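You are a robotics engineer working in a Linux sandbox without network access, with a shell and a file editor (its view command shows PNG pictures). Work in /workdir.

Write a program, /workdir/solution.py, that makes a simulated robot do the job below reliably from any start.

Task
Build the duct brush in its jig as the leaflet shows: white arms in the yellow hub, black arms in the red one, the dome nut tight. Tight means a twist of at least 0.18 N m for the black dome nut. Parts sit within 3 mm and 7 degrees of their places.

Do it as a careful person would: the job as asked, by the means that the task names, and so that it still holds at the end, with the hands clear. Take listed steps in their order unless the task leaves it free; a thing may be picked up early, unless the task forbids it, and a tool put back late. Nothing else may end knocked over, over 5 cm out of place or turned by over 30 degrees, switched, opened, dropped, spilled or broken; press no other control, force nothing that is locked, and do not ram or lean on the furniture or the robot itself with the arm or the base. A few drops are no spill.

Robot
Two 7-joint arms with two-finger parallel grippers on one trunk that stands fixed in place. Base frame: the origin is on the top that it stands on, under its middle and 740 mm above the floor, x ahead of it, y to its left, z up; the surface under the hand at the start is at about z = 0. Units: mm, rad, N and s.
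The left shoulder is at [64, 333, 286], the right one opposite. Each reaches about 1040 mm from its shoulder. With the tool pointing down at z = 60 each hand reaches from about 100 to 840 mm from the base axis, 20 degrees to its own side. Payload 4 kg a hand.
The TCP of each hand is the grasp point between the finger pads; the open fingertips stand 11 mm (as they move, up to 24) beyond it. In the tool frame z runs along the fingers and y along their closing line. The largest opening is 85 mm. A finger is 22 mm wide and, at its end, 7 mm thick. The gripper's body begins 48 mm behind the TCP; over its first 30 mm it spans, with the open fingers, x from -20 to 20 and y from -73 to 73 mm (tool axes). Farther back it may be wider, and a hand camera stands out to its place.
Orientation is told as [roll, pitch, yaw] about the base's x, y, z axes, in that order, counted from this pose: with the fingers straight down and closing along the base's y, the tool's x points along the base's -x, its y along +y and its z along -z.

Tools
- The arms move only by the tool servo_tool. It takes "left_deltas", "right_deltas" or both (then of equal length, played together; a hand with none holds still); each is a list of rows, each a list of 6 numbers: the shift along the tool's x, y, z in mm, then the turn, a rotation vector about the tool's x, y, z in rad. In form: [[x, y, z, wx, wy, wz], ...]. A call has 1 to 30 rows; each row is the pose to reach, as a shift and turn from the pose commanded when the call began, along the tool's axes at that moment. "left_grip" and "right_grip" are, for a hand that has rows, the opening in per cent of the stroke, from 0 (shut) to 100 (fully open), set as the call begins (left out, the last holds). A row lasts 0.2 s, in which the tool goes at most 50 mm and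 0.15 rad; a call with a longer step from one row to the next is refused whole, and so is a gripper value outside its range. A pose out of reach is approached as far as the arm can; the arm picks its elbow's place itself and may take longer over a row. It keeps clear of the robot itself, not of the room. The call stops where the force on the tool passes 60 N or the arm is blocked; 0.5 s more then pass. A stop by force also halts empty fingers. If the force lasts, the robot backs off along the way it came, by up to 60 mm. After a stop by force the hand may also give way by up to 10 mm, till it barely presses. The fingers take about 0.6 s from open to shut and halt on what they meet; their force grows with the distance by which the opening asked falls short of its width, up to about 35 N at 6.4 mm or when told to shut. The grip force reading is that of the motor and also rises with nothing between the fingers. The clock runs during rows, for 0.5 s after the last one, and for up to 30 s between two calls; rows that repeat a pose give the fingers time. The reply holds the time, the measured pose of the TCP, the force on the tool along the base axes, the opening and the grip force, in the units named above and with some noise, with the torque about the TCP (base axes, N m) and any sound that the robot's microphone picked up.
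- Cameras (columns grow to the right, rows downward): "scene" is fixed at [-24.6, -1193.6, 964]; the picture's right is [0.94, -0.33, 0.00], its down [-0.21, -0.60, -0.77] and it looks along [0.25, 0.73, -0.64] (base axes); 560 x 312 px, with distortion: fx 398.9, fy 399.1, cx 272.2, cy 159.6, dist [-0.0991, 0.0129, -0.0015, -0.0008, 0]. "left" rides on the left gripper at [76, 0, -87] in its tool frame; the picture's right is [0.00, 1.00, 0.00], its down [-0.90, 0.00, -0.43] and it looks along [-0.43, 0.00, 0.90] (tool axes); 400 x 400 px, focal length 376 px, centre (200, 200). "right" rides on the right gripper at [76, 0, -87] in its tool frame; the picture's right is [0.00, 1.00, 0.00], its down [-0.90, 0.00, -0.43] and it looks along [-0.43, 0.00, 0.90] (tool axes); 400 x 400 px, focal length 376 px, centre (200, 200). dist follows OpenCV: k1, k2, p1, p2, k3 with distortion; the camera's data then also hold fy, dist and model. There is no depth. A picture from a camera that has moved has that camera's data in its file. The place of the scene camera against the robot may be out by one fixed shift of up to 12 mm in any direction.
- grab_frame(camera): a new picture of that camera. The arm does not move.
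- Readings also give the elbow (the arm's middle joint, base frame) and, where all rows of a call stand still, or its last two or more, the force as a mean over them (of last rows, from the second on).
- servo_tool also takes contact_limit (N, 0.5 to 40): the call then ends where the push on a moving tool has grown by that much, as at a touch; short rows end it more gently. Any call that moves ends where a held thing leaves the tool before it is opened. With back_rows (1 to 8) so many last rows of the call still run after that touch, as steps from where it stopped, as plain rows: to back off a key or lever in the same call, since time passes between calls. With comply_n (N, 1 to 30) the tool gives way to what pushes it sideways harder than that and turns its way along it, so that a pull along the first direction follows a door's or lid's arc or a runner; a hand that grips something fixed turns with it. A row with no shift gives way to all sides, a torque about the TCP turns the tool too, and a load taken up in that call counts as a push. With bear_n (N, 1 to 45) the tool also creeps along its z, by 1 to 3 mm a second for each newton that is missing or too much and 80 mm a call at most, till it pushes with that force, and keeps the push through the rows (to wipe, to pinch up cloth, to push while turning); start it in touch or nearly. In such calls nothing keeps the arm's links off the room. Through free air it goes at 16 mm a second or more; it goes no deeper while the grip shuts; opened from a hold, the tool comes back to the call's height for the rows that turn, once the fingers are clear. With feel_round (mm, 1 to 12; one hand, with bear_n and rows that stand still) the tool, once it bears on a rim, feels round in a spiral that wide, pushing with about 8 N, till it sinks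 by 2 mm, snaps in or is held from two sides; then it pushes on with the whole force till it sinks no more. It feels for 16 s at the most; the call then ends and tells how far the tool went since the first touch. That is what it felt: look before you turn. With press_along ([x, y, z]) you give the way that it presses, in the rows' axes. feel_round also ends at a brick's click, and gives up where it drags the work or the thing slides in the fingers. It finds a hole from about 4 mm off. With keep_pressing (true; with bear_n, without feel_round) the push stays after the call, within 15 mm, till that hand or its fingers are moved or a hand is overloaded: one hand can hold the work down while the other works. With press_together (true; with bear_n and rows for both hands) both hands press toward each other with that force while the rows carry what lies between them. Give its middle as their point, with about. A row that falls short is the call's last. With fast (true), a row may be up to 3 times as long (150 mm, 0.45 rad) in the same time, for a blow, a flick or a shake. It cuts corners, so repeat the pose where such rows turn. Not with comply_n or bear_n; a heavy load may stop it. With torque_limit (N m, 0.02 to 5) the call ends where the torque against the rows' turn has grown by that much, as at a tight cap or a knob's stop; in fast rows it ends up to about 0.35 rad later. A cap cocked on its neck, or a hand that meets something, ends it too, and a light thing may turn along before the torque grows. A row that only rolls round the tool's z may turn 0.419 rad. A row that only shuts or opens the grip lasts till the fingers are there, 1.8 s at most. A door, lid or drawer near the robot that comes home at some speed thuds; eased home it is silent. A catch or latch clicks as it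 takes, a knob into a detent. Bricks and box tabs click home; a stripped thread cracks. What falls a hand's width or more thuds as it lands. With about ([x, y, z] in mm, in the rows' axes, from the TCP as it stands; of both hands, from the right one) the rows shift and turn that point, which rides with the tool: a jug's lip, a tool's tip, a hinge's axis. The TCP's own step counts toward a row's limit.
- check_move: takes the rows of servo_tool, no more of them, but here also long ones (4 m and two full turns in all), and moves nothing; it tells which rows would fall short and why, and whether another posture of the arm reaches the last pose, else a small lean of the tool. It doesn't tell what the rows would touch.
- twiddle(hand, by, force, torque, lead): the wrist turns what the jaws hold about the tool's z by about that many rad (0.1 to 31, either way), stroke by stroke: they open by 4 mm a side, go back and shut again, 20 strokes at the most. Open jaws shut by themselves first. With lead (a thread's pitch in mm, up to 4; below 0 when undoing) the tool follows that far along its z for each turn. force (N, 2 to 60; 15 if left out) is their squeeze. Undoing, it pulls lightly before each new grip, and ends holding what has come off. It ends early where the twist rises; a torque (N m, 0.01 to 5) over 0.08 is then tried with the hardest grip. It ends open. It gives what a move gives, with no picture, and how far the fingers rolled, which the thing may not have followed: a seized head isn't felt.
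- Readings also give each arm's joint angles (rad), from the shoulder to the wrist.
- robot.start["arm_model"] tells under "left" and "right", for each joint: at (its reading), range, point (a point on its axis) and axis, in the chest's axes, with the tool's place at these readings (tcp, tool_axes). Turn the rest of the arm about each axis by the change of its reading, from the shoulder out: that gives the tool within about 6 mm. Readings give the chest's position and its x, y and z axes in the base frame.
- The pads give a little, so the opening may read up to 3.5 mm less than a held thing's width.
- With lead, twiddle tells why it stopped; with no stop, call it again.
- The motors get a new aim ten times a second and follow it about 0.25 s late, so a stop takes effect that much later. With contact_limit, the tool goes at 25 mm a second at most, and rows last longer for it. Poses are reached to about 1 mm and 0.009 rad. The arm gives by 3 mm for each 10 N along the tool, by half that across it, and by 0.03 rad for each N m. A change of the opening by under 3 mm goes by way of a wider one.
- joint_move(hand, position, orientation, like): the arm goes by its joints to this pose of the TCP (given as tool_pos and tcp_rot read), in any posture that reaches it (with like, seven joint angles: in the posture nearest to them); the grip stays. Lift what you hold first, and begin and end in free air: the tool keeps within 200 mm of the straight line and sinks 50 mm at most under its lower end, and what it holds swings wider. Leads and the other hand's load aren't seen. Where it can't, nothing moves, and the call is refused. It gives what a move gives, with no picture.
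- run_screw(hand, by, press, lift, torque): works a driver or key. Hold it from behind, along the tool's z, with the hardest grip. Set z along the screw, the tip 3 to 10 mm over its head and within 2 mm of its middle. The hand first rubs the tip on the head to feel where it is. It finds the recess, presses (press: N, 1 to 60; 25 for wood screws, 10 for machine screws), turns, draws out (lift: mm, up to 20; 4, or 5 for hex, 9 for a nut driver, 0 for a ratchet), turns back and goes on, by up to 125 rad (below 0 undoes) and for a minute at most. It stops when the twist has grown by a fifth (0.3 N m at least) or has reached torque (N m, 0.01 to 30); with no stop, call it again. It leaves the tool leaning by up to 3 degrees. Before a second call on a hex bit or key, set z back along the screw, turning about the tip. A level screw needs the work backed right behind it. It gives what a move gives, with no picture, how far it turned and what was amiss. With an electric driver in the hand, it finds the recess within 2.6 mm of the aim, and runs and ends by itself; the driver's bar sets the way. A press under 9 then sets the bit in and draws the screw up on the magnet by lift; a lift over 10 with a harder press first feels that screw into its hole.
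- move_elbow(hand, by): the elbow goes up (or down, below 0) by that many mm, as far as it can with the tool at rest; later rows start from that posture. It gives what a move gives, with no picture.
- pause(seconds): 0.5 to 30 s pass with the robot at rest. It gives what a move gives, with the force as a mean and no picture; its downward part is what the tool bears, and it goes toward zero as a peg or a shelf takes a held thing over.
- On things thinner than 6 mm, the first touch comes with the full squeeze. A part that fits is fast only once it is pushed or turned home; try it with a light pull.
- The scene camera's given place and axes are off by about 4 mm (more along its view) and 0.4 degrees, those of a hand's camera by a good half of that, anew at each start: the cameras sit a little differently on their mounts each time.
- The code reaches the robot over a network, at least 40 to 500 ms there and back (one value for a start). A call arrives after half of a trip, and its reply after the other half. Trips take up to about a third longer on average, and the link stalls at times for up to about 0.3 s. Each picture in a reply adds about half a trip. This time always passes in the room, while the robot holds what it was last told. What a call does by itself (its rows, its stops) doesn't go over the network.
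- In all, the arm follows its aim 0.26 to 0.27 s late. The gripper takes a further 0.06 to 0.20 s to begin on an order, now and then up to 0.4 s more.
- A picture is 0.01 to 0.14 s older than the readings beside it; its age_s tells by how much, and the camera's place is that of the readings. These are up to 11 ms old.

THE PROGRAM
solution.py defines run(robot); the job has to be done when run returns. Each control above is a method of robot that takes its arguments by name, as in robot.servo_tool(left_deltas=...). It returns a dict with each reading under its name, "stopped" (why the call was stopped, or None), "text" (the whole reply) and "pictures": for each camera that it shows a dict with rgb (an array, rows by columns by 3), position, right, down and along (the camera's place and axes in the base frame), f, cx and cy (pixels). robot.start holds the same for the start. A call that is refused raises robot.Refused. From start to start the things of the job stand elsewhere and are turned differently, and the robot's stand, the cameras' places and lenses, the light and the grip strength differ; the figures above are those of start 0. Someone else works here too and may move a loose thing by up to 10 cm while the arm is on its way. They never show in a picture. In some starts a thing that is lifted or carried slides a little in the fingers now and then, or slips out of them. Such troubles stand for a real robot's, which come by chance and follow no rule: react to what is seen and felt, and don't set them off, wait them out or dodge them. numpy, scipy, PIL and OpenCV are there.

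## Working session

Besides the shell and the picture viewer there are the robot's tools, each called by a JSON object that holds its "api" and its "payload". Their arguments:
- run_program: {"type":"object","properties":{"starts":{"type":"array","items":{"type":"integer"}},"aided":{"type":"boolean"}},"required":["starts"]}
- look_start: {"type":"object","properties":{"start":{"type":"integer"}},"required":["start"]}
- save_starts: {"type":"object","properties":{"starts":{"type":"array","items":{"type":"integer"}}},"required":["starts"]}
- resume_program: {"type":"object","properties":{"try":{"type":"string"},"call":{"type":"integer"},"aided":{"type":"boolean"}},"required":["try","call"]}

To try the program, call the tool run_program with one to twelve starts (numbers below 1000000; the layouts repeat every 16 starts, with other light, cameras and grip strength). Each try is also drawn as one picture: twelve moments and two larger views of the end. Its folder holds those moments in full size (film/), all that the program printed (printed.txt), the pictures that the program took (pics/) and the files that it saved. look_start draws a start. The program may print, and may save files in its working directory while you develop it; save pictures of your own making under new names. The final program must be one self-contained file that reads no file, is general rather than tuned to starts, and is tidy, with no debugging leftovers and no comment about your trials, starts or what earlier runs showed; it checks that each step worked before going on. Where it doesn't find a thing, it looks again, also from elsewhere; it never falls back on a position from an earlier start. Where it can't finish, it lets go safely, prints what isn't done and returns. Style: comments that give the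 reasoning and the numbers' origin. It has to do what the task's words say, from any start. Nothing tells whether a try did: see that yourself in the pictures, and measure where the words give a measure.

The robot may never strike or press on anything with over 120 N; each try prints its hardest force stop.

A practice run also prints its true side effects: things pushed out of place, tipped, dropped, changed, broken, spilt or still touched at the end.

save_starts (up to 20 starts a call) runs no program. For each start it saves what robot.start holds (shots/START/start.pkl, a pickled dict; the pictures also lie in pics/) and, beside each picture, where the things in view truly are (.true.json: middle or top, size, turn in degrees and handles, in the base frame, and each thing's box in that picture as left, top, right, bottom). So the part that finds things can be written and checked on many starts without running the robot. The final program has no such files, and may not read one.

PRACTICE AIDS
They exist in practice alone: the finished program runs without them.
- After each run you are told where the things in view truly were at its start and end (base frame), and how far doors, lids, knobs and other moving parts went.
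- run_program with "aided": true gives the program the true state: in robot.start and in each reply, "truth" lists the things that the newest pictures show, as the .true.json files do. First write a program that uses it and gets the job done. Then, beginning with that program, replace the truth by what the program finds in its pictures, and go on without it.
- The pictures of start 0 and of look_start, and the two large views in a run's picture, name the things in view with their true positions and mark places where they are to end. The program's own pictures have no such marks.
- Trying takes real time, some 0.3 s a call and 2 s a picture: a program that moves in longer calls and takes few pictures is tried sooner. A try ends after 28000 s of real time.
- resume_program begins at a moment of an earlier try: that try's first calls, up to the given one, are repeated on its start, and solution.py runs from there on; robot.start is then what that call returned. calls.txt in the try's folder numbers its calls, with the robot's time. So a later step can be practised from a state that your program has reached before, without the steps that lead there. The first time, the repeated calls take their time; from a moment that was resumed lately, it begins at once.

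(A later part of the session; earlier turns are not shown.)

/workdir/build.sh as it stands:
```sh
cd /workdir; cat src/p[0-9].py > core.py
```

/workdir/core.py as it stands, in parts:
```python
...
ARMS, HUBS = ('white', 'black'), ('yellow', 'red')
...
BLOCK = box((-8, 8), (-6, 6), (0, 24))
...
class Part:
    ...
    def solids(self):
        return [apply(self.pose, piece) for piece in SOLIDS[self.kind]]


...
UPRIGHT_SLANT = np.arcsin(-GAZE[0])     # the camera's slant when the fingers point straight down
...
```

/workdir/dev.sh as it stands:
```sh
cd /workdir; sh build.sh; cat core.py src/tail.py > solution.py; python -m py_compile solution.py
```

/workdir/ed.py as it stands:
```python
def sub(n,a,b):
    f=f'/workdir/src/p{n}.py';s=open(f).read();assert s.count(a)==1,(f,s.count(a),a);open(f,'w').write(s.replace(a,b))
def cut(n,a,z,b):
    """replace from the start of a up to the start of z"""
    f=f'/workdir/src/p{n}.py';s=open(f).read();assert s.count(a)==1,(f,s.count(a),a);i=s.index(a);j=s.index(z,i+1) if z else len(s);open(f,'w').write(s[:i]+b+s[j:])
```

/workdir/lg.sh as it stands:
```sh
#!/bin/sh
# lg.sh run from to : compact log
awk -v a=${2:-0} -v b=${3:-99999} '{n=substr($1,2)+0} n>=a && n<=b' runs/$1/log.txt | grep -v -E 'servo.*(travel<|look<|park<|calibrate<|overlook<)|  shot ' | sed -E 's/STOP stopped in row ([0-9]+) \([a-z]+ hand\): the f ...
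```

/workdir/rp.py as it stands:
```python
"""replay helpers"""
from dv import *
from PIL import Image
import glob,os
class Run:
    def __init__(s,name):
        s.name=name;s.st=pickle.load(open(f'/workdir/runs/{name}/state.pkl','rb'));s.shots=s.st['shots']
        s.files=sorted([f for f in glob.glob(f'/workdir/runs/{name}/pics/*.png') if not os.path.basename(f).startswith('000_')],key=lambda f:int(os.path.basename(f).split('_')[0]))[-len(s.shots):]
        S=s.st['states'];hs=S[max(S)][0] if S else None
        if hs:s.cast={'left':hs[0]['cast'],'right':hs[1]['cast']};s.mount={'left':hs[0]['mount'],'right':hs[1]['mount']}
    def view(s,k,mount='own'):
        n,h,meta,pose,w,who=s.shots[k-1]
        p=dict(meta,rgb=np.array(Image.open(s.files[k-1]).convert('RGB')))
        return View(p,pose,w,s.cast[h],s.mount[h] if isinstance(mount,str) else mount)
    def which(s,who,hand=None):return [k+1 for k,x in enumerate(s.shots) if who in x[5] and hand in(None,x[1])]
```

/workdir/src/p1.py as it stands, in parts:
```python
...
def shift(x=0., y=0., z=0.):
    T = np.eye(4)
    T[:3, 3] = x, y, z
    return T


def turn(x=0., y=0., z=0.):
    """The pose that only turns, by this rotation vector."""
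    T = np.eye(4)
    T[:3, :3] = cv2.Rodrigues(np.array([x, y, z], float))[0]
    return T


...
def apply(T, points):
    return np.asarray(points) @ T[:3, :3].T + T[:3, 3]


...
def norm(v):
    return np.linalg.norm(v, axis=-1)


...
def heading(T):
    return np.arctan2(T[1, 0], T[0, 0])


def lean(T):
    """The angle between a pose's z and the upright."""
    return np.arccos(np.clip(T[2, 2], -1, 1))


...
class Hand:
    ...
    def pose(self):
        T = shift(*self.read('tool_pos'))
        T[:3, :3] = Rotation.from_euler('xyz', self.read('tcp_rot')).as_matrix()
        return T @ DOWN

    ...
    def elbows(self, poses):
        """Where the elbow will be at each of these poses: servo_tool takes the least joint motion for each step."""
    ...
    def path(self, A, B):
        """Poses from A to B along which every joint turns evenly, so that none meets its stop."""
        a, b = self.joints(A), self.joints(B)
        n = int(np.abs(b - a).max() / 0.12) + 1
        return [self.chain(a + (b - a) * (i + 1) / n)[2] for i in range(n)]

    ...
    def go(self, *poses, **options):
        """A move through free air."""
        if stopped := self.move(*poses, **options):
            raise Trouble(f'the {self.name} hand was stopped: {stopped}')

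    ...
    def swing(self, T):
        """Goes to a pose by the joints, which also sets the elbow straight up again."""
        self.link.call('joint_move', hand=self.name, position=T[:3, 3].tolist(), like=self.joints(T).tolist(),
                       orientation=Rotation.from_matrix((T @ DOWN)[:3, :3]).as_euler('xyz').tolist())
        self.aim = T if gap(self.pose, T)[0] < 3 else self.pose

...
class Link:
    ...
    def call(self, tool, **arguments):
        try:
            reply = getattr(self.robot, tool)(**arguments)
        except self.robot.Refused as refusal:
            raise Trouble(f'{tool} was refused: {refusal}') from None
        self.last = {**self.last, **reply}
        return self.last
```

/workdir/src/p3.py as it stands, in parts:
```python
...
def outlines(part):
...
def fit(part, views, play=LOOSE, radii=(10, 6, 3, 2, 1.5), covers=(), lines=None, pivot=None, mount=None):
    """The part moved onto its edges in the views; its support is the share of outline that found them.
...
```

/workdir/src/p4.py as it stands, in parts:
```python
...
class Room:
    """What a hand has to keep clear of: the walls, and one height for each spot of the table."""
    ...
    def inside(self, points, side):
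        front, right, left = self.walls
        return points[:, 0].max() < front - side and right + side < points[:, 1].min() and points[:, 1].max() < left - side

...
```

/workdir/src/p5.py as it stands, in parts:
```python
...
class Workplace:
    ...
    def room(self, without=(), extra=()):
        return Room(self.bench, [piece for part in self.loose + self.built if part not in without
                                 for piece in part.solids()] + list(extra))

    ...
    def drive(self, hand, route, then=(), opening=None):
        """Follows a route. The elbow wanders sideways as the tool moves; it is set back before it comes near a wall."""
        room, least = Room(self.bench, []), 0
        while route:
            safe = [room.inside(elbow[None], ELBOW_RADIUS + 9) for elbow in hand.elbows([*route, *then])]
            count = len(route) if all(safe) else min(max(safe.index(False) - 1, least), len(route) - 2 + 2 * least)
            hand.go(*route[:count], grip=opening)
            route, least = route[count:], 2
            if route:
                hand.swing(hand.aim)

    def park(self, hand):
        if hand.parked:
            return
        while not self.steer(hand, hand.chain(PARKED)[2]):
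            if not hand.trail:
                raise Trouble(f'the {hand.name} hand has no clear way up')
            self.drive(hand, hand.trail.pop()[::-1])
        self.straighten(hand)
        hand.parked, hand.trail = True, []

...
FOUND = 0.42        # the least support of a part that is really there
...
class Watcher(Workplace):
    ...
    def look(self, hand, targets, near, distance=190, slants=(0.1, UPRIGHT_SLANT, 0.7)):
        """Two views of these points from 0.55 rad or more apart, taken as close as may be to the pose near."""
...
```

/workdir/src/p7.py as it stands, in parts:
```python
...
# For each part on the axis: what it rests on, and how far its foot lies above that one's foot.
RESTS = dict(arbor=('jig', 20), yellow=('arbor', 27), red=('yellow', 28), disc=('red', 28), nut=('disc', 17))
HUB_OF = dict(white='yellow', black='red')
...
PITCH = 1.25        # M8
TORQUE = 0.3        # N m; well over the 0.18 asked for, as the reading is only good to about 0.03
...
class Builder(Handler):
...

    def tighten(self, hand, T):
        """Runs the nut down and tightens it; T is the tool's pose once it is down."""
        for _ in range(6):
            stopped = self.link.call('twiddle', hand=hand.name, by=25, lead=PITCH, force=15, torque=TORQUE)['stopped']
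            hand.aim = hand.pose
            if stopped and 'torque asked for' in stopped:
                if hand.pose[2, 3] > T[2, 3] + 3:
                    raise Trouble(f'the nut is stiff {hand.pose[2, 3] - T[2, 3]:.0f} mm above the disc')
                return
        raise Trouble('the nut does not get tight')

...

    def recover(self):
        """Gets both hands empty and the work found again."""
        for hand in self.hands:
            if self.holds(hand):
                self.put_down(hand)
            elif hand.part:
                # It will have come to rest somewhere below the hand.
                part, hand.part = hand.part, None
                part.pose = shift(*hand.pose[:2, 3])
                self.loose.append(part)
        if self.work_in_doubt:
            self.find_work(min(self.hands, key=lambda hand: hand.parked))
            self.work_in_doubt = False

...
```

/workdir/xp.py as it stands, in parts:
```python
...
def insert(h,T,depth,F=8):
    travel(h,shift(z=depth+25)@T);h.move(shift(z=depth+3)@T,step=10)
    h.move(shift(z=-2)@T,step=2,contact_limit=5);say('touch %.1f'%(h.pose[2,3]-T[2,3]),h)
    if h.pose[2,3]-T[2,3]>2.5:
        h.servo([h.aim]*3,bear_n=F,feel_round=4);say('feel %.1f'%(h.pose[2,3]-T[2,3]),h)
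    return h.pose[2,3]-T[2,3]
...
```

View /workdir/v/leaf.png

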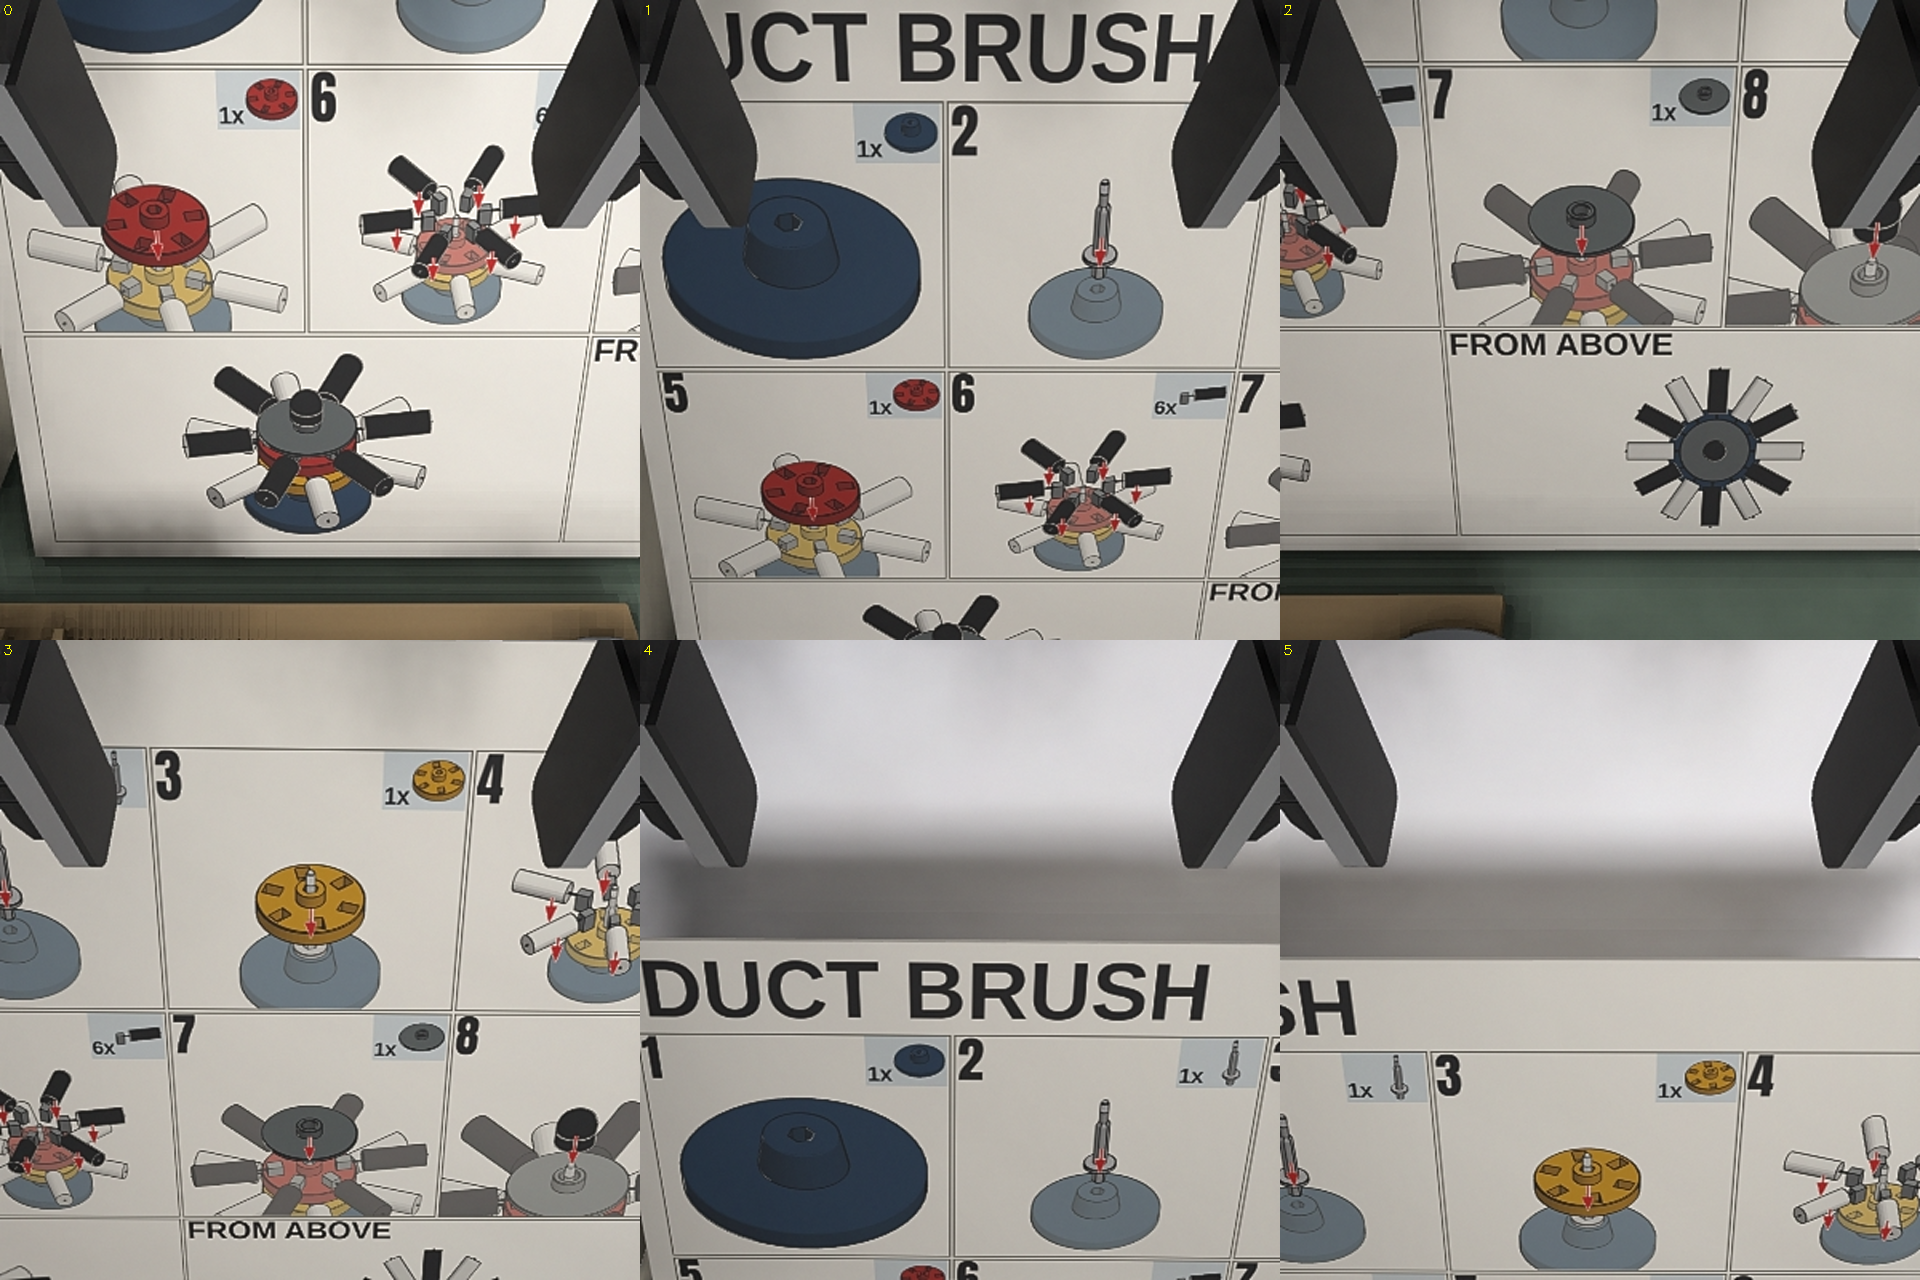

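```bash
cd /workdir && ls runs/016_start4 runs/016_start4/film; grep -n -E "STEP|inspect|TROUBLE" runs/016_start4/log.txt | grep -v -E "shot|servo|joint" | cut -c1-200 | head -90
```

```text
runs/016_start4:
calls.txt
film
film.png
log.txt
pics
printed.txt
solution.py
state.pkl

runs/016_start4/film:
00_0s.png
01_60s.png
02_101s.png
03_182s.png
04_259s.png
05_413s.png
06_565s.png
07_824s.png
08_965s.png
09_1191s.png
10_1405s.png
11_1749s.png
5:[4 18] STEP first_survey () cpu 0
86:[86 174] STEP free_the_jig () cpu 21
95:[93 195] TROUBLE the fingers shut to 38 mm on the jig close_on<reach_for<free_the_jig
113:[107 224] TROUBLE the jig stands too near the basket free_the_jig<prepare<build
131:[121 254] TROUBLE the jig stands too near the basket free_the_jig<prepare<build
149:[135 284] STEP clear_corners () cpu 24
150:[135 284] STEP add ('arbor',) cpu 24
198:[173 391]   fit follow<inspect<add jig [ 385.2 -177.1   21. ] yaw -31.5 lean 0.0 sup 0.58 moved [ 0.2 -0.1 -0. ]  | TRUE yaw -87.0 tilt 0 d [ 0.2  0.9 -0. ]
199:[173 391]   fit inspect<add<build arbor [ 384.9 -176.8   76. ] yaw 153.0 lean 0.3 sup 0.83 moved [-0.3  0.2 -1.5]  | TRUE yaw 152.0 tilt 0 d [-0.1  0.2 -1. ]
201:[174 394] STEP add ('yellow',) cpu 26
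230:[197 442]   fit inspect<add<build yellow [ 384.8 -177.2   61.1] yaw -28.5 lean 0.0 sup 0.97 moved [ 0.2 -0.3  0.1]  | TRUE yaw 152.0 tilt 0 d [-0.2  0.8  0.1]
231:[197 442]   fit follow<inspect<add yellow [ 384.8 -177.2   61. ] yaw -28.5 lean 0.0 sup 0.97 moved [ 0.2 -0.3  0. ]  | TRUE yaw 152.0 tilt 0 d [-0.2  0.8 -0. ]
232:[197 442] STEP add ('white',) cpu 28
260:[221 488]   fit follow<inspect<add yellow [ 385.3 -176.9   61. ] yaw -27.7 lean 0.0 sup 0.97 moved [0.4 0.2 0. ]  | TRUE yaw 152.0 tilt 0 d [-0.7  0.1  0. ]
261:[221 488]   fit inspect<add<build white [ 449.5 -137.    66.8] yaw 32.0 lean 1.8 sup 0.94 moved [ 0.7 -0.2  1. ]  | TRUE yaw 32.0 tilt 0 d [-0.5 -0.   0.8]
262:[221 488] STEP add ('white',) cpu 29
294:[249 542]   fit follow<inspect<add yellow [ 385.1 -177.1   61. ] yaw -26.7 lean 0.0 sup 0.97 moved [-0.1 -0.2  0. ]  | TRUE yaw 153.0 tilt 0 d [ 0.1 -0.1  0. ]
295:[249 542]   fit inspect<add<build white [ 381.5 -102.2   66.2] yaw 92.4 lean 0.8 sup 0.84 moved [0.6 0.  0.4]  | TRUE yaw 92.0 tilt 0 d [-0.5 -0.2  0.2]
297:[250 544] STEP add ('white',) cpu 31
326:[271 592]   fit follow<inspect<add yellow [ 385.2 -177.1   61. ] yaw -26.0 lean 0.0 sup 0.95 moved [ 0.2 -0.3  0. ]  | TRUE yaw 154.0 tilt 0 d [-0.8  0.9  0. ]
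327:[271 592]   fit inspect<add<build white [ 452.8 -210.5   66.9] yaw -27.0 lean 0.9 sup 0.94 moved [ 0.2 -0.4  1.1]  | TRUE yaw -27.0 tilt 0 d [-1.2  1.5  0.9]
328:[271 592] STEP add ('white',) cpu 33
359:[298 642]   fit follow<inspect<add yellow [ 384.8 -177.2   61. ] yaw -24.9 lean 0.0 sup 0.95 moved [-0.3 -0.1  0. ]  | TRUE yaw 155.0 tilt 0 d [-0.2  0.8  0. ]
360:[298 642]   fit inspect<add<build white [ 316.7 -144.9   66.2] yaw 154.1 lean 1.0 sup 0.86 moved [-0.1  0.7  0.4]  | TRUE yaw 154.0 tilt 0 d [-0.3  0.1  0.2]
361:[298 642] STEP add ('white',) cpu 35
446:[368 824]   fit follow<inspect<add yellow [ 385.  -176.9   61. ] yaw -24.7 lean 0.0 sup 0.91 moved [ 0.1 -0.1  0. ]  | TRUE yaw 155.0 tilt 0 d [-0.   1.1  0. ]
447:[368 824]   fit inspect<add<build white [ 323.8 -220.7   66. ] yaw -144.8 lean 0.2 sup 0.85 moved [-0.  -0.5  0.3]  | TRUE yaw -145.0 tilt 0 d [-0.2  1.3  0. ]
448:[368 824] STEP add ('white',) cpu 45
501:[408 928]   fit follow<inspect<add yellow [ 385.3 -177.4   61. ] yaw -20.2 lean 0.0 sup 0.42 moved [ 0.  -0.1  0. ]  | TRUE yaw 154.0 tilt 0 d [0.3 0.6 0. ]
502:[408 928]   fit inspect<add<build white [ 391.9 -252.3   66.9] yaw -83.9 lean 0.6 sup 0.93 moved [-1.3 -0.4  1.1]  | TRUE yaw -84.0 tilt 0 d [-0.1  1.7  0.9]
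504:[409 931] STEP add ('red',) cpu 49
540:[437 984]   fit inspect<add<build red [ 385.  -176.9   89.9] yaw 35.5 lean 0.5 sup 0.97 moved [-0.5  0.1  0.9]  | TRUE yaw -25.0 tilt 0 d [ 0.   1.1 -0.1]
541:[437 984]   fit follow<inspect<add red [ 384.9 -177.1   89. ] yaw 35.5 lean 0.0 sup 0.95 moved [-0.6 -0.1  0. ]  | TRUE yaw -25.0 tilt 0 d [-0.1  0.9 -1. ]
542:[437 984] STEP add ('black',) cpu 51
557:[450 1016] TROUBLE the fingers met something 4 mm short of the black arm close_on<reach_for<pick
589:[478 1070]   fit follow<inspect<add red [ 386.1 -178.6   89. ] yaw 34.1 lean 0.0 sup 0.95 moved [ 0.5 -0.4  0. ]  | TRUE yaw -26.0 tilt 0 d [ 0.1 -0.6 -1. ]
590:[478 1070]   fit inspect<add<build black [ 418.3 -111.2   92.6] yaw 64.6 lean 2.3 sup 0.64 moved [-0.6 -0.1 -1.1]  | TRUE yaw 66.0 tilt 0 d [ 0.3 -2.2 -1.4]
591:[478 1070] STEP add ('black',) cpu 55
610:[491 1105] TROUBLE the black arm does not sit in the fingers as it should check_hold<line_up<add
643:[520 1167]   fit follow<inspect<add red [ 386.4 -178.7   89. ] yaw 32.9 lean 0.0 sup 0.92 moved [ 0.2 -0.   0. ]  | TRUE yaw -27.0 tilt 0 d [ 0.4 -0.7 -1. ]
644:[520 1167]   fit inspect<add<build black [ 460.9 -174.    93. ] yaw 4.1 lean 1.1 sup 0.81 moved [-0.4  0.9 -0.7]  | TRUE yaw 4.0 tilt 0 d [-0.1 -1.  -1. ]
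645:[520 1167] STEP add ('black',) cpu 58
674:[541 1218]   fit follow<inspect<add red [ 385.  -176.5   89. ] yaw 33.1 lean 0.0 sup 0.93 moved [-0.1  0.3  0. ]  | TRUE yaw -27.0 tilt 0 d [ 0.   0.5 -1. ]
675:[541 1218]   fit inspect<add<build black [ 424.6 -240.2   92.3] yaw -58.3 lean 2.0 sup 0.63 moved [-1.4 -0.8 -1.4]  | TRUE yaw -57.0 tilt 0 d [-2.4  0.8 -1.7]
676:[541 1218] STEP add ('black',) cpu 60
707:[564 1271]   fit follow<inspect<add red [ 384.8 -177.    89. ] yaw 31.8 lean 0.0 sup 0.91 moved [-0.5 -0.1 -0. ]  | TRUE yaw -28.0 tilt 0 d [-0.2  1.  -1. ]
708:[564 1271]   fit inspect<add<build black [ 310.2 -180.1   91.2] yaw -177.4 lean 3.3 sup 0.62 moved [ 0.4 -0.8 -2.6]  | TRUE yaw -177.0 tilt 0 d [ 1.2 -0.1 -2.8]
710:[565 1274] STEP add ('black',) cpu 62
769:[619 1386]   fit follow<inspect<add red [ 386.1 -178.6   89. ] yaw 32.3 lean 0.0 sup 0.92 moved [ 0.5  0.  -0. ]  | TRUE yaw -27.0 tilt 0 d [ 1.1 -0.6 -1. ]
770:[619 1386]   fit inspect<add<build black [ 345.2 -116.5   89.7] yaw 122.7 lean 5.5 sup 0.59 moved [-0.8 -1.3 -4.1]  | TRUE yaw 122.0 tilt 0 d [ 0.2 -2.5 -4.3]
772:[620 1391] STEP add ('black',) cpu 68
804:[644 1452]   fit follow<inspect<add red [ 385.3 -177.2   89. ] yaw 32.3 lean 0.0 sup 0.88 moved [ 0.3  0.2 -0. ]  | TRUE yaw -27.0 tilt 0 d [ 0.3  0.8 -1. ]
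805:[644 1452]   fit inspect<add<build black [ 350.8 -243.7   94.7] yaw -118.0 lean 0.7 sup 0.65 moved [ 0.4 -0.1  1. ]  | TRUE yaw -117.0 tilt 0 d [-0.2  1.3  0.7]
806:[644 1452] STEP add ('disc',) cpu 70
834:[664 1495]   fit inspect<add<build disc [ 384.8 -175.2  112.3] yaw 39.2 lean 0.4 sup 0.70 moved [-0.6  1.6  0.8] 
835:[664 1495]   fit follow<inspect<add disc [ 384.7 -175.3  111.5] yaw 32.9 lean 0.0 sup 0.72 moved [-0.7  1.5  0. ] 
836:[664 1495] STEP add ('nut',) cpu 71
871:[691 1741]   fit follow<inspect<add disc [ 385.2 -175.1  111.5] yaw 32.9 lean 0.0 sup 0.80 moved [ 0.6 -0.1  0. ] 
872:[691 1741]   fit inspect<add<build nut [ 384.9 -176.9  136.5] yaw -144.1 lean 3.1 sup 0.80 moved [-0.3 -1.8 -0.2] 
```

```bash
cd /workdir && sh dev.sh && cat > v/insp.py <<'E'
import sys; sys.path.insert(0,'/workdir')
from rp import *
for name in sys.argv[1:]:
    R=Run(name);S=R.st['states'];keys=sorted(S)
    for a,b in zip(keys,keys[1:]):
        built=[Part(*p) for p in S[b][3]]
        if len(built)!=len(S[a][3])+1 or built[-1].kind not in ARMS: continue
        ks=[k for k in R.which('inspect') if a<R.shots[k-1][0]<=b][-2:]
        views=[R.view(k) for k in ks];p=built[-1];cov=built[1].solids()
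        L=outlines(p);piv=shift(z=24);o=''
        for lines,play,dz in ((L,[3,3,6,.05,.1,.1],0),(L,[2,2,6,.01,.02,.03],0),(L[:1],[2,2,6,.01,.02,.03],0),(L[:1],[2,2,6,.01,.02,.03],-5),(L[:1],[2,2,6,.01,.02,.03],-12)):
            s=fit(Part(p.kind,shift(z=dz)@p.pose),views,play,(8,4,2,1.5),cov,lines,piv)
            o+=' | z%5.1f xy%.1f s%.2f'%(s.pose[2,3]-p.pose[2,3],norm(s.pose[:2,3]-p.pose[:2,3]),s.support)
        print(name[4:],p.kind[0],o)
E
OMP_NUM_THREADS=1 python v/insp.py 016_start4 016_start1 016_start2 016_start6 016_start8 016_start13
```

```text
start4 w  | z -0.2 xy1.1 s0.94 | z -0.0 xy0.6 s0.93 | z -0.2 xy0.5 s1.00 | z -0.3 xy0.5 s1.00 | z -0.4 xy0.5 s0.98
start4 w  | z -0.1 xy0.7 s0.89 | z  0.0 xy0.4 s0.88 | z -0.4 xy0.6 s0.98 | z -0.6 xy0.7 s0.98 | z -0.9 xy0.8 s0.95
start4 w  | z  0.5 xy0.8 s0.94 | z  0.6 xy0.5 s0.93 | z  0.5 xy0.4 s0.97 | z  0.4 xy0.3 s0.97 | z  0.4 xy0.3 s0.97
start4 w  | z  0.1 xy0.6 s0.86 | z  0.2 xy0.5 s0.87 | z -0.1 xy0.3 s0.96 | z -0.3 xy0.3 s0.96 | z -0.7 xy0.3 s0.97
start4 w  | z  0.0 xy0.7 s0.88 | z  0.1 xy0.6 s0.89 | z  0.0 xy0.6 s1.00 | z -0.3 xy0.7 s1.00 | z -0.6 xy0.9 s1.00
start4 w  | z  0.7 xy1.4 s0.92 | z  0.7 xy1.4 s0.93 | z  0.7 xy1.3 s0.97 | z  0.5 xy1.4 s0.97 | z  0.5 xy1.4 s0.98
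start4 b  | z  0.8 xy1.5 s0.66 | z  0.3 xy0.3 s0.62 | z  0.7 xy0.1 s0.99 | z  0.5 xy0.1 s0.97 | z  0.3 xy0.2 s0.91
start4 b  | z -0.0 xy0.7 s0.82 | z -0.5 xy0.4 s0.77 | z -0.6 xy0.3 s0.89 | z -0.7 xy0.4 s0.89 | z -0.9 xy0.4 s0.89
start4 b  | z -0.1 xy1.0 s0.63 | z  0.0 xy0.7 s0.63 | z  0.4 xy0.5 s0.98 | z  0.3 xy0.5 s1.00 | z  0.0 xy0.7 s0.93
start4 b  | z -0.3 xy1.6 s0.63 | z -0.6 xy0.4 s0.61 | z -0.3 xy0.3 s0.90 | z -0.4 xy0.4 s0.90 | z -0.7 xy0.4 s0.90
start4 b  | z -0.2 xy2.3 s0.60 | z  0.4 xy0.9 s0.52 | z  0.5 xy0.8 s0.85 | z  0.3 xy0.9 s0.83 | z  0.0 xy1.0 s0.83
start4 b  | z  0.5 xy1.8 s0.67 | z  0.7 xy0.7 s0.66 | z  0.6 xy0.7 s1.00 | z  0.5 xy0.7 s1.00 | z  0.4 xy0.7 s1.00
start1 w  | z  1.0 xy0.3 s0.90 | z  1.2 xy0.3 s0.90 | z  0.3 xy0.1 s1.00 | z -1.0 xy0.8 s1.00 | z -0.8 xy0.6 s0.97
start1 w  | z  0.1 xy1.0 s0.93 | z  0.3 xy0.7 s0.93 | z  0.1 xy0.6 s1.00 | z -0.0 xy0.6 s1.00 | z -0.2 xy0.5 s1.00
start1 w  | z -0.7 xy0.9 s0.91 | z  0.4 xy0.5 s0.90 | z -0.7 xy0.4 s0.97 | z -1.2 xy0.5 s0.97 | z -1.9 xy0.7 s0.89
start1 w  | z  0.3 xy0.3 s0.90 | z  0.4 xy0.2 s0.91 | z  0.1 xy0.3 s0.95 | z -0.1 xy0.4 s0.97 | z -0.4 xy0.5 s0.97
start1 w  | z  0.3 xy0.6 s0.90 | z  0.2 xy0.6 s0.87 | z -0.0 xy0.7 s0.95 | z -0.2 xy0.8 s0.95 | z -0.5 xy0.8 s0.97
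start1 w  | z  0.2 xy0.8 s0.92 | z  0.3 xy0.4 s0.92 | z  0.1 xy0.2 s1.00 | z -0.1 xy0.2 s1.00 | z -0.2 xy0.3 s1.00
start2 w  | z -0.0 xy0.1 s0.91 | z  0.0 xy0.2 s0.91 | z -0.1 xy0.3 s0.98 | z -0.2 xy0.3 s0.98 | z -0.4 xy0.3 s1.00
start2 w  | z  0.1 xy0.2 s0.95 | z  0.1 xy0.3 s0.94 | z  0.0 xy0.3 s0.98 | z -0.0 xy0.3 s0.98 | z -0.1 xy0.3 s1.00
start2 w  | z -0.3 xy0.6 s0.84 | z -0.3 xy0.1 s0.83 | z -0.4 xy0.2 s0.98 | z -0.5 xy0.1 s1.00 | z -0.6 xy0.2 s0.98
start2 w  | z -0.1 xy0.4 s0.95 | z -0.0 xy0.3 s0.95 | z -0.1 xy0.2 s1.00 | z -0.2 xy0.2 s1.00 | z -0.3 xy0.2 s1.00
start2 w  | z -0.1 xy0.5 s0.88 | z -0.1 xy0.4 s0.88 | z -0.2 xy0.4 s0.89 | z -0.3 xy0.4 s0.89 | z -0.4 xy0.4 s0.89
start6 w  | z  0.7 xy0.7 s0.94 | z  0.8 xy0.5 s0.95 | z  0.6 xy0.4 s0.98 | z  0.6 xy0.4 s0.98 | z  0.4 xy0.3 s0.98
start6 w  | z  0.4 xy1.3 s0.88 | z  0.2 xy0.5 s0.84 | z  0.2 xy0.4 s1.00 | z  0.1 xy0.3 s0.98 | z -0.0 xy0.3 s0.98
start6 w  | z  0.5 xy0.3 s0.91 | z  0.5 xy0.2 s0.90 | z  0.5 xy0.1 s0.95 | z  0.3 xy0.1 s0.92 | z  0.1 xy0.1 s0.95
start6 w  | z -0.1 xy0.4 s0.94 | z -0.1 xy0.4 s0.94 | z -0.1 xy0.4 s1.00 | z -0.2 xy0.4 s1.00 | z -0.3 xy0.4 s1.00
start6 w  | z -0.4 xy0.7 s0.93 | z -0.3 xy0.6 s0.93 | z -0.4 xy0.6 s1.00 | z -0.5 xy0.6 s0.98 | z -0.6 xy0.6 s0.98
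start8 w  | z  0.1 xy0.5 s0.91 | z  0.2 xy0.2 s0.91 | z  0.1 xy0.1 s1.00 | z  0.0 xy0.1 s1.00 | z -0.1 xy0.1 s1.00
start8 w  | z  0.4 xy0.2 s0.85 | z  0.4 xy0.2 s0.85 | z  0.3 xy0.2 s0.92 | z  0.1 xy0.3 s0.95 | z -0.2 xy0.4 s0.95
start8 w  | z  0.3 xy0.4 s0.83 | z  0.2 xy0.2 s0.83 | z  0.2 xy0.2 s0.96 | z  0.0 xy0.2 s0.95 | z -0.2 xy0.2 s0.93
start8 w  | z  0.3 xy0.2 s0.93 | z  0.4 xy0.2 s0.92 | z  0.4 xy0.1 s0.98 | z  0.4 xy0.1 s0.98 | z  0.2 xy0.1 s0.98
start8 w  | z -0.4 xy0.7 s0.91 | z -0.4 xy0.5 s0.91 | z -0.5 xy0.5 s0.99 | z -0.6 xy0.5 s0.99 | z -0.8 xy0.5 s0.99
```

```bash
cd /workdir && W=420 ./lg.sh 016_start4 664 700; grep -n -i -E "twiddle" runs/016_start4/calls.txt | cut -c1-300; tail -30 runs/016_start4/printed.txt | cut -c1-300
```

```text
[664 1495] fit inspect disc [ 384.8 -175.2 112.3] yaw 39.2 lean 0.4 sup 0.70 moved [-0.6 1.6 0.8] 
[664 1495] fit follow<inspect disc [ 384.7 -175.3 111.5] yaw 32.9 lean 0.0 sup 0.72 moved [-0.7 1.5 0. ] 
[664 1495] STEP add ('nut',) cpu 71
[669 1508] search {'nut': 1} ['nut[430. 240.]0.80']
[669 1508] measure nut [428.5 240.7 25. ] yaw 0.1 lean 0.0 sup 0.72 moved [-1. 0.7 -0.7] 
[670 1515] servo r 21 [428.5 240.2 81.1] F [-0.2 0. 0.7] w 49.4 {'right_grip': 58.1} reach_for<pick
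[671 1515] fit reach_for<pick nut [428.3 240.7 25. ] yaw 0.1 lean 0.0 sup 0.85 moved [-0.2 0. -0. ] 
[671 1515] close_on right nut cost 0.0 slack 0.44 tilt 0
[672 1518] servo r 10 [427.7 239.9 35.5] F [-0.1 0.3 0.1] w 49.4 {'contact_limit': 5} close_on<reach_for<pick
[673 1520] servo r 1 [427.8 240. 35.7] F [ 0.4 1.1 -0.3] w 31.4 {'right_grip': 0.0} grip<close_on<reach_for
[674 1522] servo r 4 [427.6 241. 60.4] F [ 0. -0.2 -1.4] w 31.4 pick
[676 1526] fit check_hold<line_up nut [ 336.7 -178.9 169.6] yaw -87.0 lean 1.4 sup 0.75 moved [-1.3 0.5 0.1] 
[676 1526] fit follow<line_up disc [ 384.6 -174.9 111.5] yaw 32.9 lean 0.0 sup 0.72 moved [-0.1 0.4 0. ] 
[677 1528] servo r 5 [ 383.7 -175.2 166.5] F [ 0.1 -0.5 -2. ] w 31.4 line_up
[678 1529] servo r 5 [ 383.9 -174.7 160.7] F [0. 0.1 0.8] w 31.4 {'contact_limit': 6} TOUCH seat
[679 1534] servo r 3 [ 384.7 -177.3 154.8] F [ 0.5 -1.4 1.7] w 31.4 {'bear_n': 8, 'feel_round': 4} STOP stopped in row 3 (right hand): it sank and bears again, or is held from two sides; the commanded pose is now the measured one press<seat
[680 1535] servo r 1 [ 384.7 -177.4 154.8] F [ 0.2 0.1 -2.3] w 31.4 seat
[681 1537] servo r 2 [ 384.6 -177.4 154.7] F [ 0.5 0.5 -0.3] w 31.4 {'contact_limit': 6} TOUCH seat
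[681 1537] seated [-0.4 -1.9 0.1] turn -0.1
[682 1603] twidd r 0 [ 384.8 -177.9 152.6] F [-0.1 0.8 0.1] w 47.0 {'by': 25, 'lead': 1.2, 'force': 15, 'torque': 0.3} tighten
[683 1664] twidd r 0 [ 385.6 -177.8 151.8] F [-0.2 0.5 0. ] w 47.0 {'by': 25, 'lead': 1.2, 'force': 15, 'torque': 0.3} tighten
[684 1730] twidd r 0 [ 384.8 -176.6 149.6] F [-0.2 0.5 -0.1] w 47.0 {'by': 25, 'lead': 1.2, 'force': 15, 'torque': 0.3} STOP the twist at the wrist rose to the torque asked for tighten
[685 1732] servo r 1 [ 384.8 -176.6 149.5] F [-0.6 -0.4 0.2] w 40.7 {'right_grip': 47.5} grip<let_go
[686 1733] servo r 3 [ 383.5 -176.5 179.9] F [-0.5 0.4 -0.7] w 40.7 let_go
[691 1741] fit follow<inspect disc [ 385.2 -175.1 111.5] yaw 32.9 lean 0.0 sup 0.80 moved [ 0.6 -0.1 0. ] 
[691 1741] fit inspect nut [ 384.9 -176.9 136.5] yaw -144.1 lean 3.1 sup 0.80 moved [-0.3 -1.8 -0.2] 
[693 1749] joint r 0 [ 533.1 -288.8 685.1] F [-0.1 -0.5 0.3] w 85.1 swing<straighten<park
682:682 1602.8 s twiddle
683:683 1663.8 s twiddle
684:684 1730.0 s twiddle
Trying again: the fingers shut to 38 mm on the jig.
Trying again: the jig stands too near the basket.
Trying again: the jig stands too near the basket.
Trying again: the fingers met something 4 mm short of the black arm.
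Trying again: the black arm does not sit in the fingers as it should.
The brush is built and its nut is tight.
time 1749 calls 693 shots 165 cpu 73 elbow-wall 68
```

View /workdir/runs/016_start4/film.png

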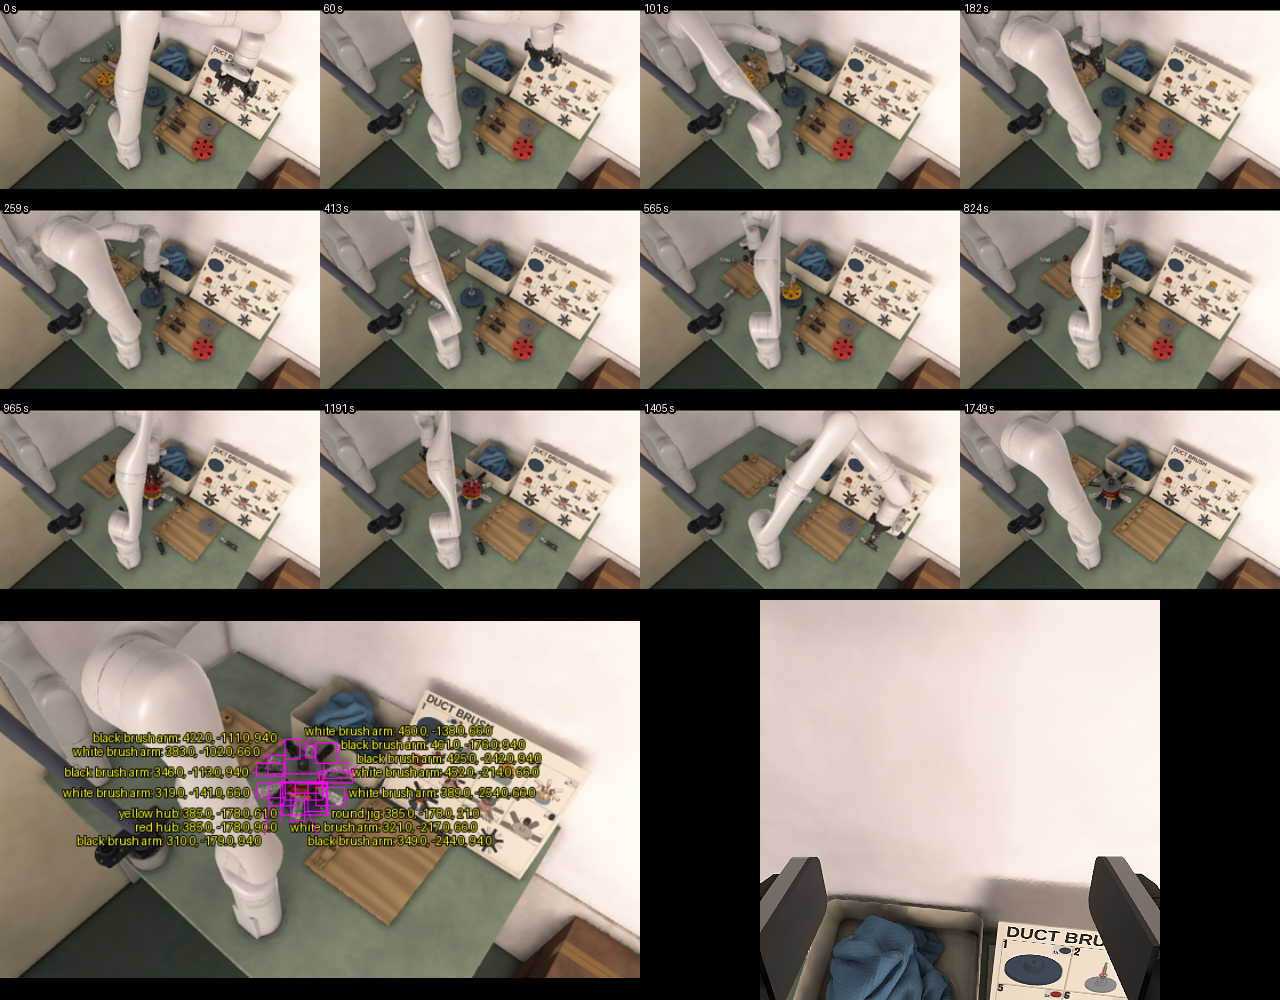

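```bash
cd /workdir && python - <<'E'
from ed import *
cut(5,"        room, least = Room(self.bench, []), 0\n","    def park",'''        room, least, most = Room(self.bench, []), 1, len(route) - 2      # only between these is the hand in free air
        while route:
            safe = [room.inside(elbow[None], ELBOW_RADIUS + 9) for elbow in hand.elbows([*route, *then])]
            count = len(route) if all(safe) else np.clip(safe.index(False) - 1, least, most)
            hand.go(*route[:count], grip=opening)
            route, least, most = route[count:], 2, len(route)
            if route:
                hand.swing(hand.aim)

''')
sub(7,"disc=('red', 28), nut=('disc', 17))","disc=('red', 28), nut=('arbor', 100))")
cut(7,"    def tighten(self, hand, T):","    def recover",'''    def twiddle(self, hand, way):
        """Up to 20 strokes of turning the nut on (way 1) or off (way -1). Returns why they ended early."""
        stopped = self.link.call('twiddle', hand=hand.name, by=25 * way, lead=PITCH * way, force=15, torque=TORQUE)['stopped']
        hand.aim = hand.pose
        return stopped or ''

    def tighten(self, hand):
        """Runs the nut down, which takes three calls, until the wrist feels the torque. Returns whether it did."""
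        return any('torque asked for' in self.twiddle(hand, 1) for _ in range(6))

    def unscrew(self, hand):
        """Takes a nut off again that did not run down; the strokes end with the jaws shut once it is free."""
        for _ in range(4):
            self.twiddle(hand, -1)
            if hand.width < hand.grasp.width + 3:
                return
        self.nut_stuck = True

    def inspect(self, hand, part, goal):
        """Whether a part just released sits at its goal; its pose is set to where two pictures show it."""
        part.pose = shift(*goal[:3, 3]) @ turn(z=heading(goal if part.kind in ARMS else part.pose))
        if part.kind in ARMS:       # the block's top shows its depth in the pocket to 0.7 mm; the bristles tell little
            targets, lines, play = apply(goal, BLOCK[1::2]), outlines(part)[:1], [2, 2, 6, 0.01, 0.02, 0.03]
        else:
            targets, lines, play = [apply(goal, [0, 0, 30])], outlines(part), [3, 3, 6, 0.05, 0.05, 0.1]
        covers = self.built[1].solids() if part.kind not in ('arbor', 'nut') else []
        for distance, slants in ((220, (0.15, UPRIGHT_SLANT)), (180, (0.3, 0.6))):
            part.pose = shift(*goal[:3, 3]) @ turn(z=heading(part.pose))
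            views = self.look(hand, targets, hand.aim, distance, slants)
            seen = fit(part, views, play, (8, 4, 2, 1.5), covers, lines)
            off = seen.pose[:3, 3] - goal[:3, 3]
            part.pose, part.support = seen.pose, seen.support
            if seen.support > FOUND and abs(off[2]) < 2.2 and norm(off[:2]) < 5 and lean(seen.pose) < 0.1:
                return views
        return None

    def add(self, kind):
        """One step of the leaflet."""

''')
E
echo
```

```text
(no output)
```

```bash
cd /workdir && grep -n -i -E "slipped|thud|left the|leaves" runs/016_*/log.txt | cut -c1-330; grep -h TROUBLE runs/016_*/log.txt | sed -E 's/^\[[0-9 ]+\] //' | sort | uniq -c | sort -rn
```

```text
runs/016_start8/log.txt:280:[229 544]    servo r 28 [396.4  67.1 172.6] F [ 1.4 -1.  -0.3] w 0.1 J3 -0.37 el -182  STOP stopped in row 14 (right hand): the held thing left the tool; the commanded pose is now the measured one ['heard: thud'] travel<line_up<add
runs/016_start8/log.txt:281:[229 544] TROUBLE the right hand was stopped: stopped in row 14 (right hand): the held thing left the tool; the commanded pose is now the measured one travel<line_up<add
      7 TROUBLE the black arm does not sit in the fingers as it should check_hold<line_up<add
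      7 TROUBLE no white arm is to be seen add<build<run
      5 TROUBLE the left hand was stopped: stopped in row 4 (left hand): the arm was blocked (upper arm on something outside); the commanded pose is now the measured one park<look<locate
      4 TROUBLE the white arm is not where it was locate<fetch<add
      4 TROUBLE the right hand has no clear way up park<look<locate
      4 TROUBLE six tries did not get past this build<run<run
      3 TROUBLE the white arm does not sit in its place inspect<add<build
      3 TROUBLE the jig stands too near the basket free_the_jig<prepare<build
      2 TROUBLE the white arm does not sit in the fingers as it should check_hold<line_up<add
      2 TROUBLE the fingers shut to 38 mm on the jig close_on<reach_for<free_the_jig
      1 TROUBLE the yellow hub no longer lies under the hand reach_for<pick<take
      1 TROUBLE the white arm no longer lies under the hand reach_for<pick<take
      1 TROUBLE the right hand was stopped: stopped in row 14 (right hand): the held thing left the tool; the commanded pose is now the measured one travel<line_up<add
      1 TROUBLE the left hand was stopped: stopped in row 7 (left hand): the arm was blocked (upper arm on something outside); the commanded pose is now the measured one park<look<locate
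      1 TROUBLE the fingers met something 4 mm short of the black arm close_on<reach_for<pick
      1 TROUBLE six tries did not get past this prepare<build<run
```

```bash
cd /workdir && sed -n 272,290p runs/016_start8/log.txt | cut -c1-260
```

```text
[223 528]   measure white [351.6 211.4  23.4] yaw 1.8 lean 0.0 sup 0.88 moved [ 4.8  0.  -0.3]  | TRUE yaw 2.0 tilt 0 d [-1.4  0.4 -0.6]
[224 534]    servo r 17 [313.  209.7  93. ] F [ 0.2  0.2 -0.4] w 30.2 J3 -0.14 el -49 {'right_grip': 35.3}   reach_for<pick<take
[225 534]    shot 68 right [313.  209.7  93. ] age 0.091 reach_for<pick<take
[225 534]   fit reach_for<pick<take white [351.8 211.7  23.4] yaw 2.1 lean 0.0 sup 0.84 moved [0.2 0.2 0. ]  | TRUE yaw 2.0 tilt 0 d [-1.2  0.7 -0.6]
[225 534]  close_on right white cost 0.0 slack 0.73 tilt 0
[226 538]    servo r 10 [312.1 211.3  47.1] F [ 0.1 -0.3 -0.1] w 30.2 J3 -0.13 el -34 {'contact_limit': 5}   close_on<reach_for<pick
[227 539]    servo r 1 [313.3 210.9  47.4] F [-0.3  0.3  0.4] w 12.2 J3 -0.13 el -32 {'right_grip': 0.0}   grip<close_on<reach_for
[228 541]    servo r 4 [313.4 210.   72.8] F [ 0.5  0.7 -1.1] w 12.2 J3 -0.13 el -44    pick<take<fetch
[229 544]    servo r 28 [396.4  67.1 172.6] F [ 1.4 -1.  -0.3] w 0.1 J3 -0.37 el -182  STOP stopped in row 14 (right hand): the held thing left the tool; the commanded pose is now the measured one ['heard: thud'] travel<line_up<add
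[229 544] TROUBLE the right hand was stopped: stopped in row 14 (right hand): the held thing left the tool; the commanded pose is now the measured one travel<line_up<add
[230 551]    servo r 25 [430.1  69.2 104.2] F [ 0.1 -0.2  0.3] w 85.1 J3 -0.89 el -214 {'right_grip': 100.0}   look<locate<fetch
[231 551]    shot 69 right [430.1  69.2 104.2] age 0.107 look<locate<fetch
[232 556]    servo r 17 [422.2  91.  100.5] F [ 0.   0.1 -0.6] w 85.1 J3 -0.52 el -113    look<locate<fetch
[233 556]    shot 70 right [422.2  91.  100.5] age 0.1 look<locate<fetch
[233 556]   search {'white': 1} []
[234 562]    servo r 17 [436.6  37.2 324.4] F [-0.7  0.8 -0.3] w 85.1 J3 -0.87 el -339    overlook<locate<fetch
[235 562]    shot 71 right [436.6  37.2 324.4] age 0.109 overlook<locate<fetch
[235 562]   search {'white': 1} ['white[426. 180.]0.93']
[236 569]    servo r 25 [ 532.1 -286.6  685.4] F [-0.4 -0.1 -0.4] w 85.1 J3 -0.40 el -284    park<look<locate
```

```bash
cd /workdir && sed -n '/def seat/,$p' src/p7.py
```

```text
    def seat(self, hand, T):
        """Lowers the held part until it rests at the pose T, feeling its way where it sticks."""
        kind = hand.part.kind
        for attempt in range(6):
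            touched = hand.move(shift(z=T[2, 3] - 5 - hand.aim[2, 3]) @ hand.aim, step=4, contact_limit=6)
            self.still_held(hand)
            short = hand.pose[2, 3] - T[2, 3]
            if not touched:
                raise Trouble(f'the {NAMES[kind]} met nothing at its place')
            # Once it is halfway in, only its seat can stop it.
            if short < min(ENTRY[kind] / 2, 3.5 if kind == 'nut' else 9):
                return
            # A hub past the arbor's tip can only stick on the hexagon's corners.
            if kind in HUBS and short < ENTRY[kind] - 10 or kind == 'arbor' and short > 15 and attempt % 2:
                self.twist(hand)
            else:
                self.press(hand, [hand.aim] * 3, feel_round=4 + attempt)
            hand.move(shift(z=1.5) @ hand.aim)
        raise Trouble(f'the {NAMES[kind]} sticks {short:.0f} mm above its place')

    def twiddle(self, hand, way):
        """Up to 20 strokes of turning the nut on (way 1) or off (way -1). Returns why they ended early."""
        stopped = self.link.call('twiddle', hand=hand.name, by=25 * way, lead=PITCH * way, force=15, torque=TORQUE)['stopped']
        hand.aim = hand.pose
        return stopped or ''

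    def tighten(self, hand):
        """Runs the nut down, which takes three calls, until the wrist feels the torque. Returns whether it did."""
        return any('torque asked for' in self.twiddle(hand, 1) for _ in range(6))

    def unscrew(self, hand):
        """Takes a nut off again that did not run down; the strokes end with the jaws shut once it is free."""
        for _ in range(4):
            self.twiddle(hand, -1)
            if hand.width < hand.grasp.width + 3:
                return
        self.nut_stuck = True

    def inspect(self, hand, part, goal):
        """Whether a part just released sits at its goal; its pose is set to where two pictures show it."""
        part.pose = shift(*goal[:3, 3]) @ turn(z=heading(goal if part.kind in ARMS else part.pose))
        if part.kind in ARMS:       # the block's top shows its depth in the pocket to 0.7 mm; the bristles tell little
            targets, lines, play = apply(goal, BLOCK[1::2]), outlines(part)[:1], [2, 2, 6, 0.01, 0.02, 0.03]
        else:
            targets, lines, play = [apply(goal, [0, 0, 30])], outlines(part), [3, 3, 6, 0.05, 0.05, 0.1]
        covers = self.built[1].solids() if part.kind not in ('arbor', 'nut') else []
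        for distance, slants in ((220, (0.15, UPRIGHT_SLANT)), (180, (0.3, 0.6))):
            part.pose = shift(*goal[:3, 3]) @ turn(z=heading(part.pose))
            views = self.look(hand, targets, hand.aim, distance, slants)
            seen = fit(part, views, play, (8, 4, 2, 1.5), covers, lines)
            off = seen.pose[:3, 3] - goal[:3, 3]
            part.pose, part.support = seen.pose, seen.support
            if seen.support > FOUND and abs(off[2]) < 2.2 and norm(off[:2]) < 5 and lean(seen.pose) < 0.1:
                return views
        return None

    def add(self, kind):
        """One step of the leaflet."""

    def recover(self):
        """Gets both hands empty and the work found again."""
        for hand in self.hands:
            if self.holds(hand):
                self.put_down(hand)
            elif hand.part:
                # It will have come to rest somewhere below the hand.
                part, hand.part = hand.part, None
                part.pose = shift(*hand.pose[:2, 3])
                self.loose.append(part)
        if self.work_in_doubt:
            self.find_work(min(self.hands, key=lambda hand: hand.parked))
            self.work_in_doubt = False

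    def persist(self, step, *arguments):
        """Tries a step up to six times."""
        for attempt in range(6):
            try:
                if attempt:
                    self.recover()
                return step(*arguments)
            except Trouble as trouble:
                print(f'Trying again: {trouble}.')
        raise Trouble('six tries did not get past this')

    def prepare(self):
        self.work_in_doubt = False
        self.get_ready()
        self.persist(self.first_survey)
        self.listed = len(self.loose)
        self.persist(self.free_the_jig)
        self.persist(self.clear_corners)

    def build(self):
        self.prepare()
        for kind in ORDER[len(self.built) - 1:]:
            self.persist(self.add, kind)
        for hand in self.hands:
            self.park(hand)


def run(robot):
    builder = Builder(robot)
    try:
        builder.build()
        print('The brush is built and its nut is tight.')
    except Trouble as trouble:
        print(f'Not done ({trouble}): ' + ', '.join(NAMES[kind] for kind in ORDER[max(0, len(builder.built) - 1):]))
```

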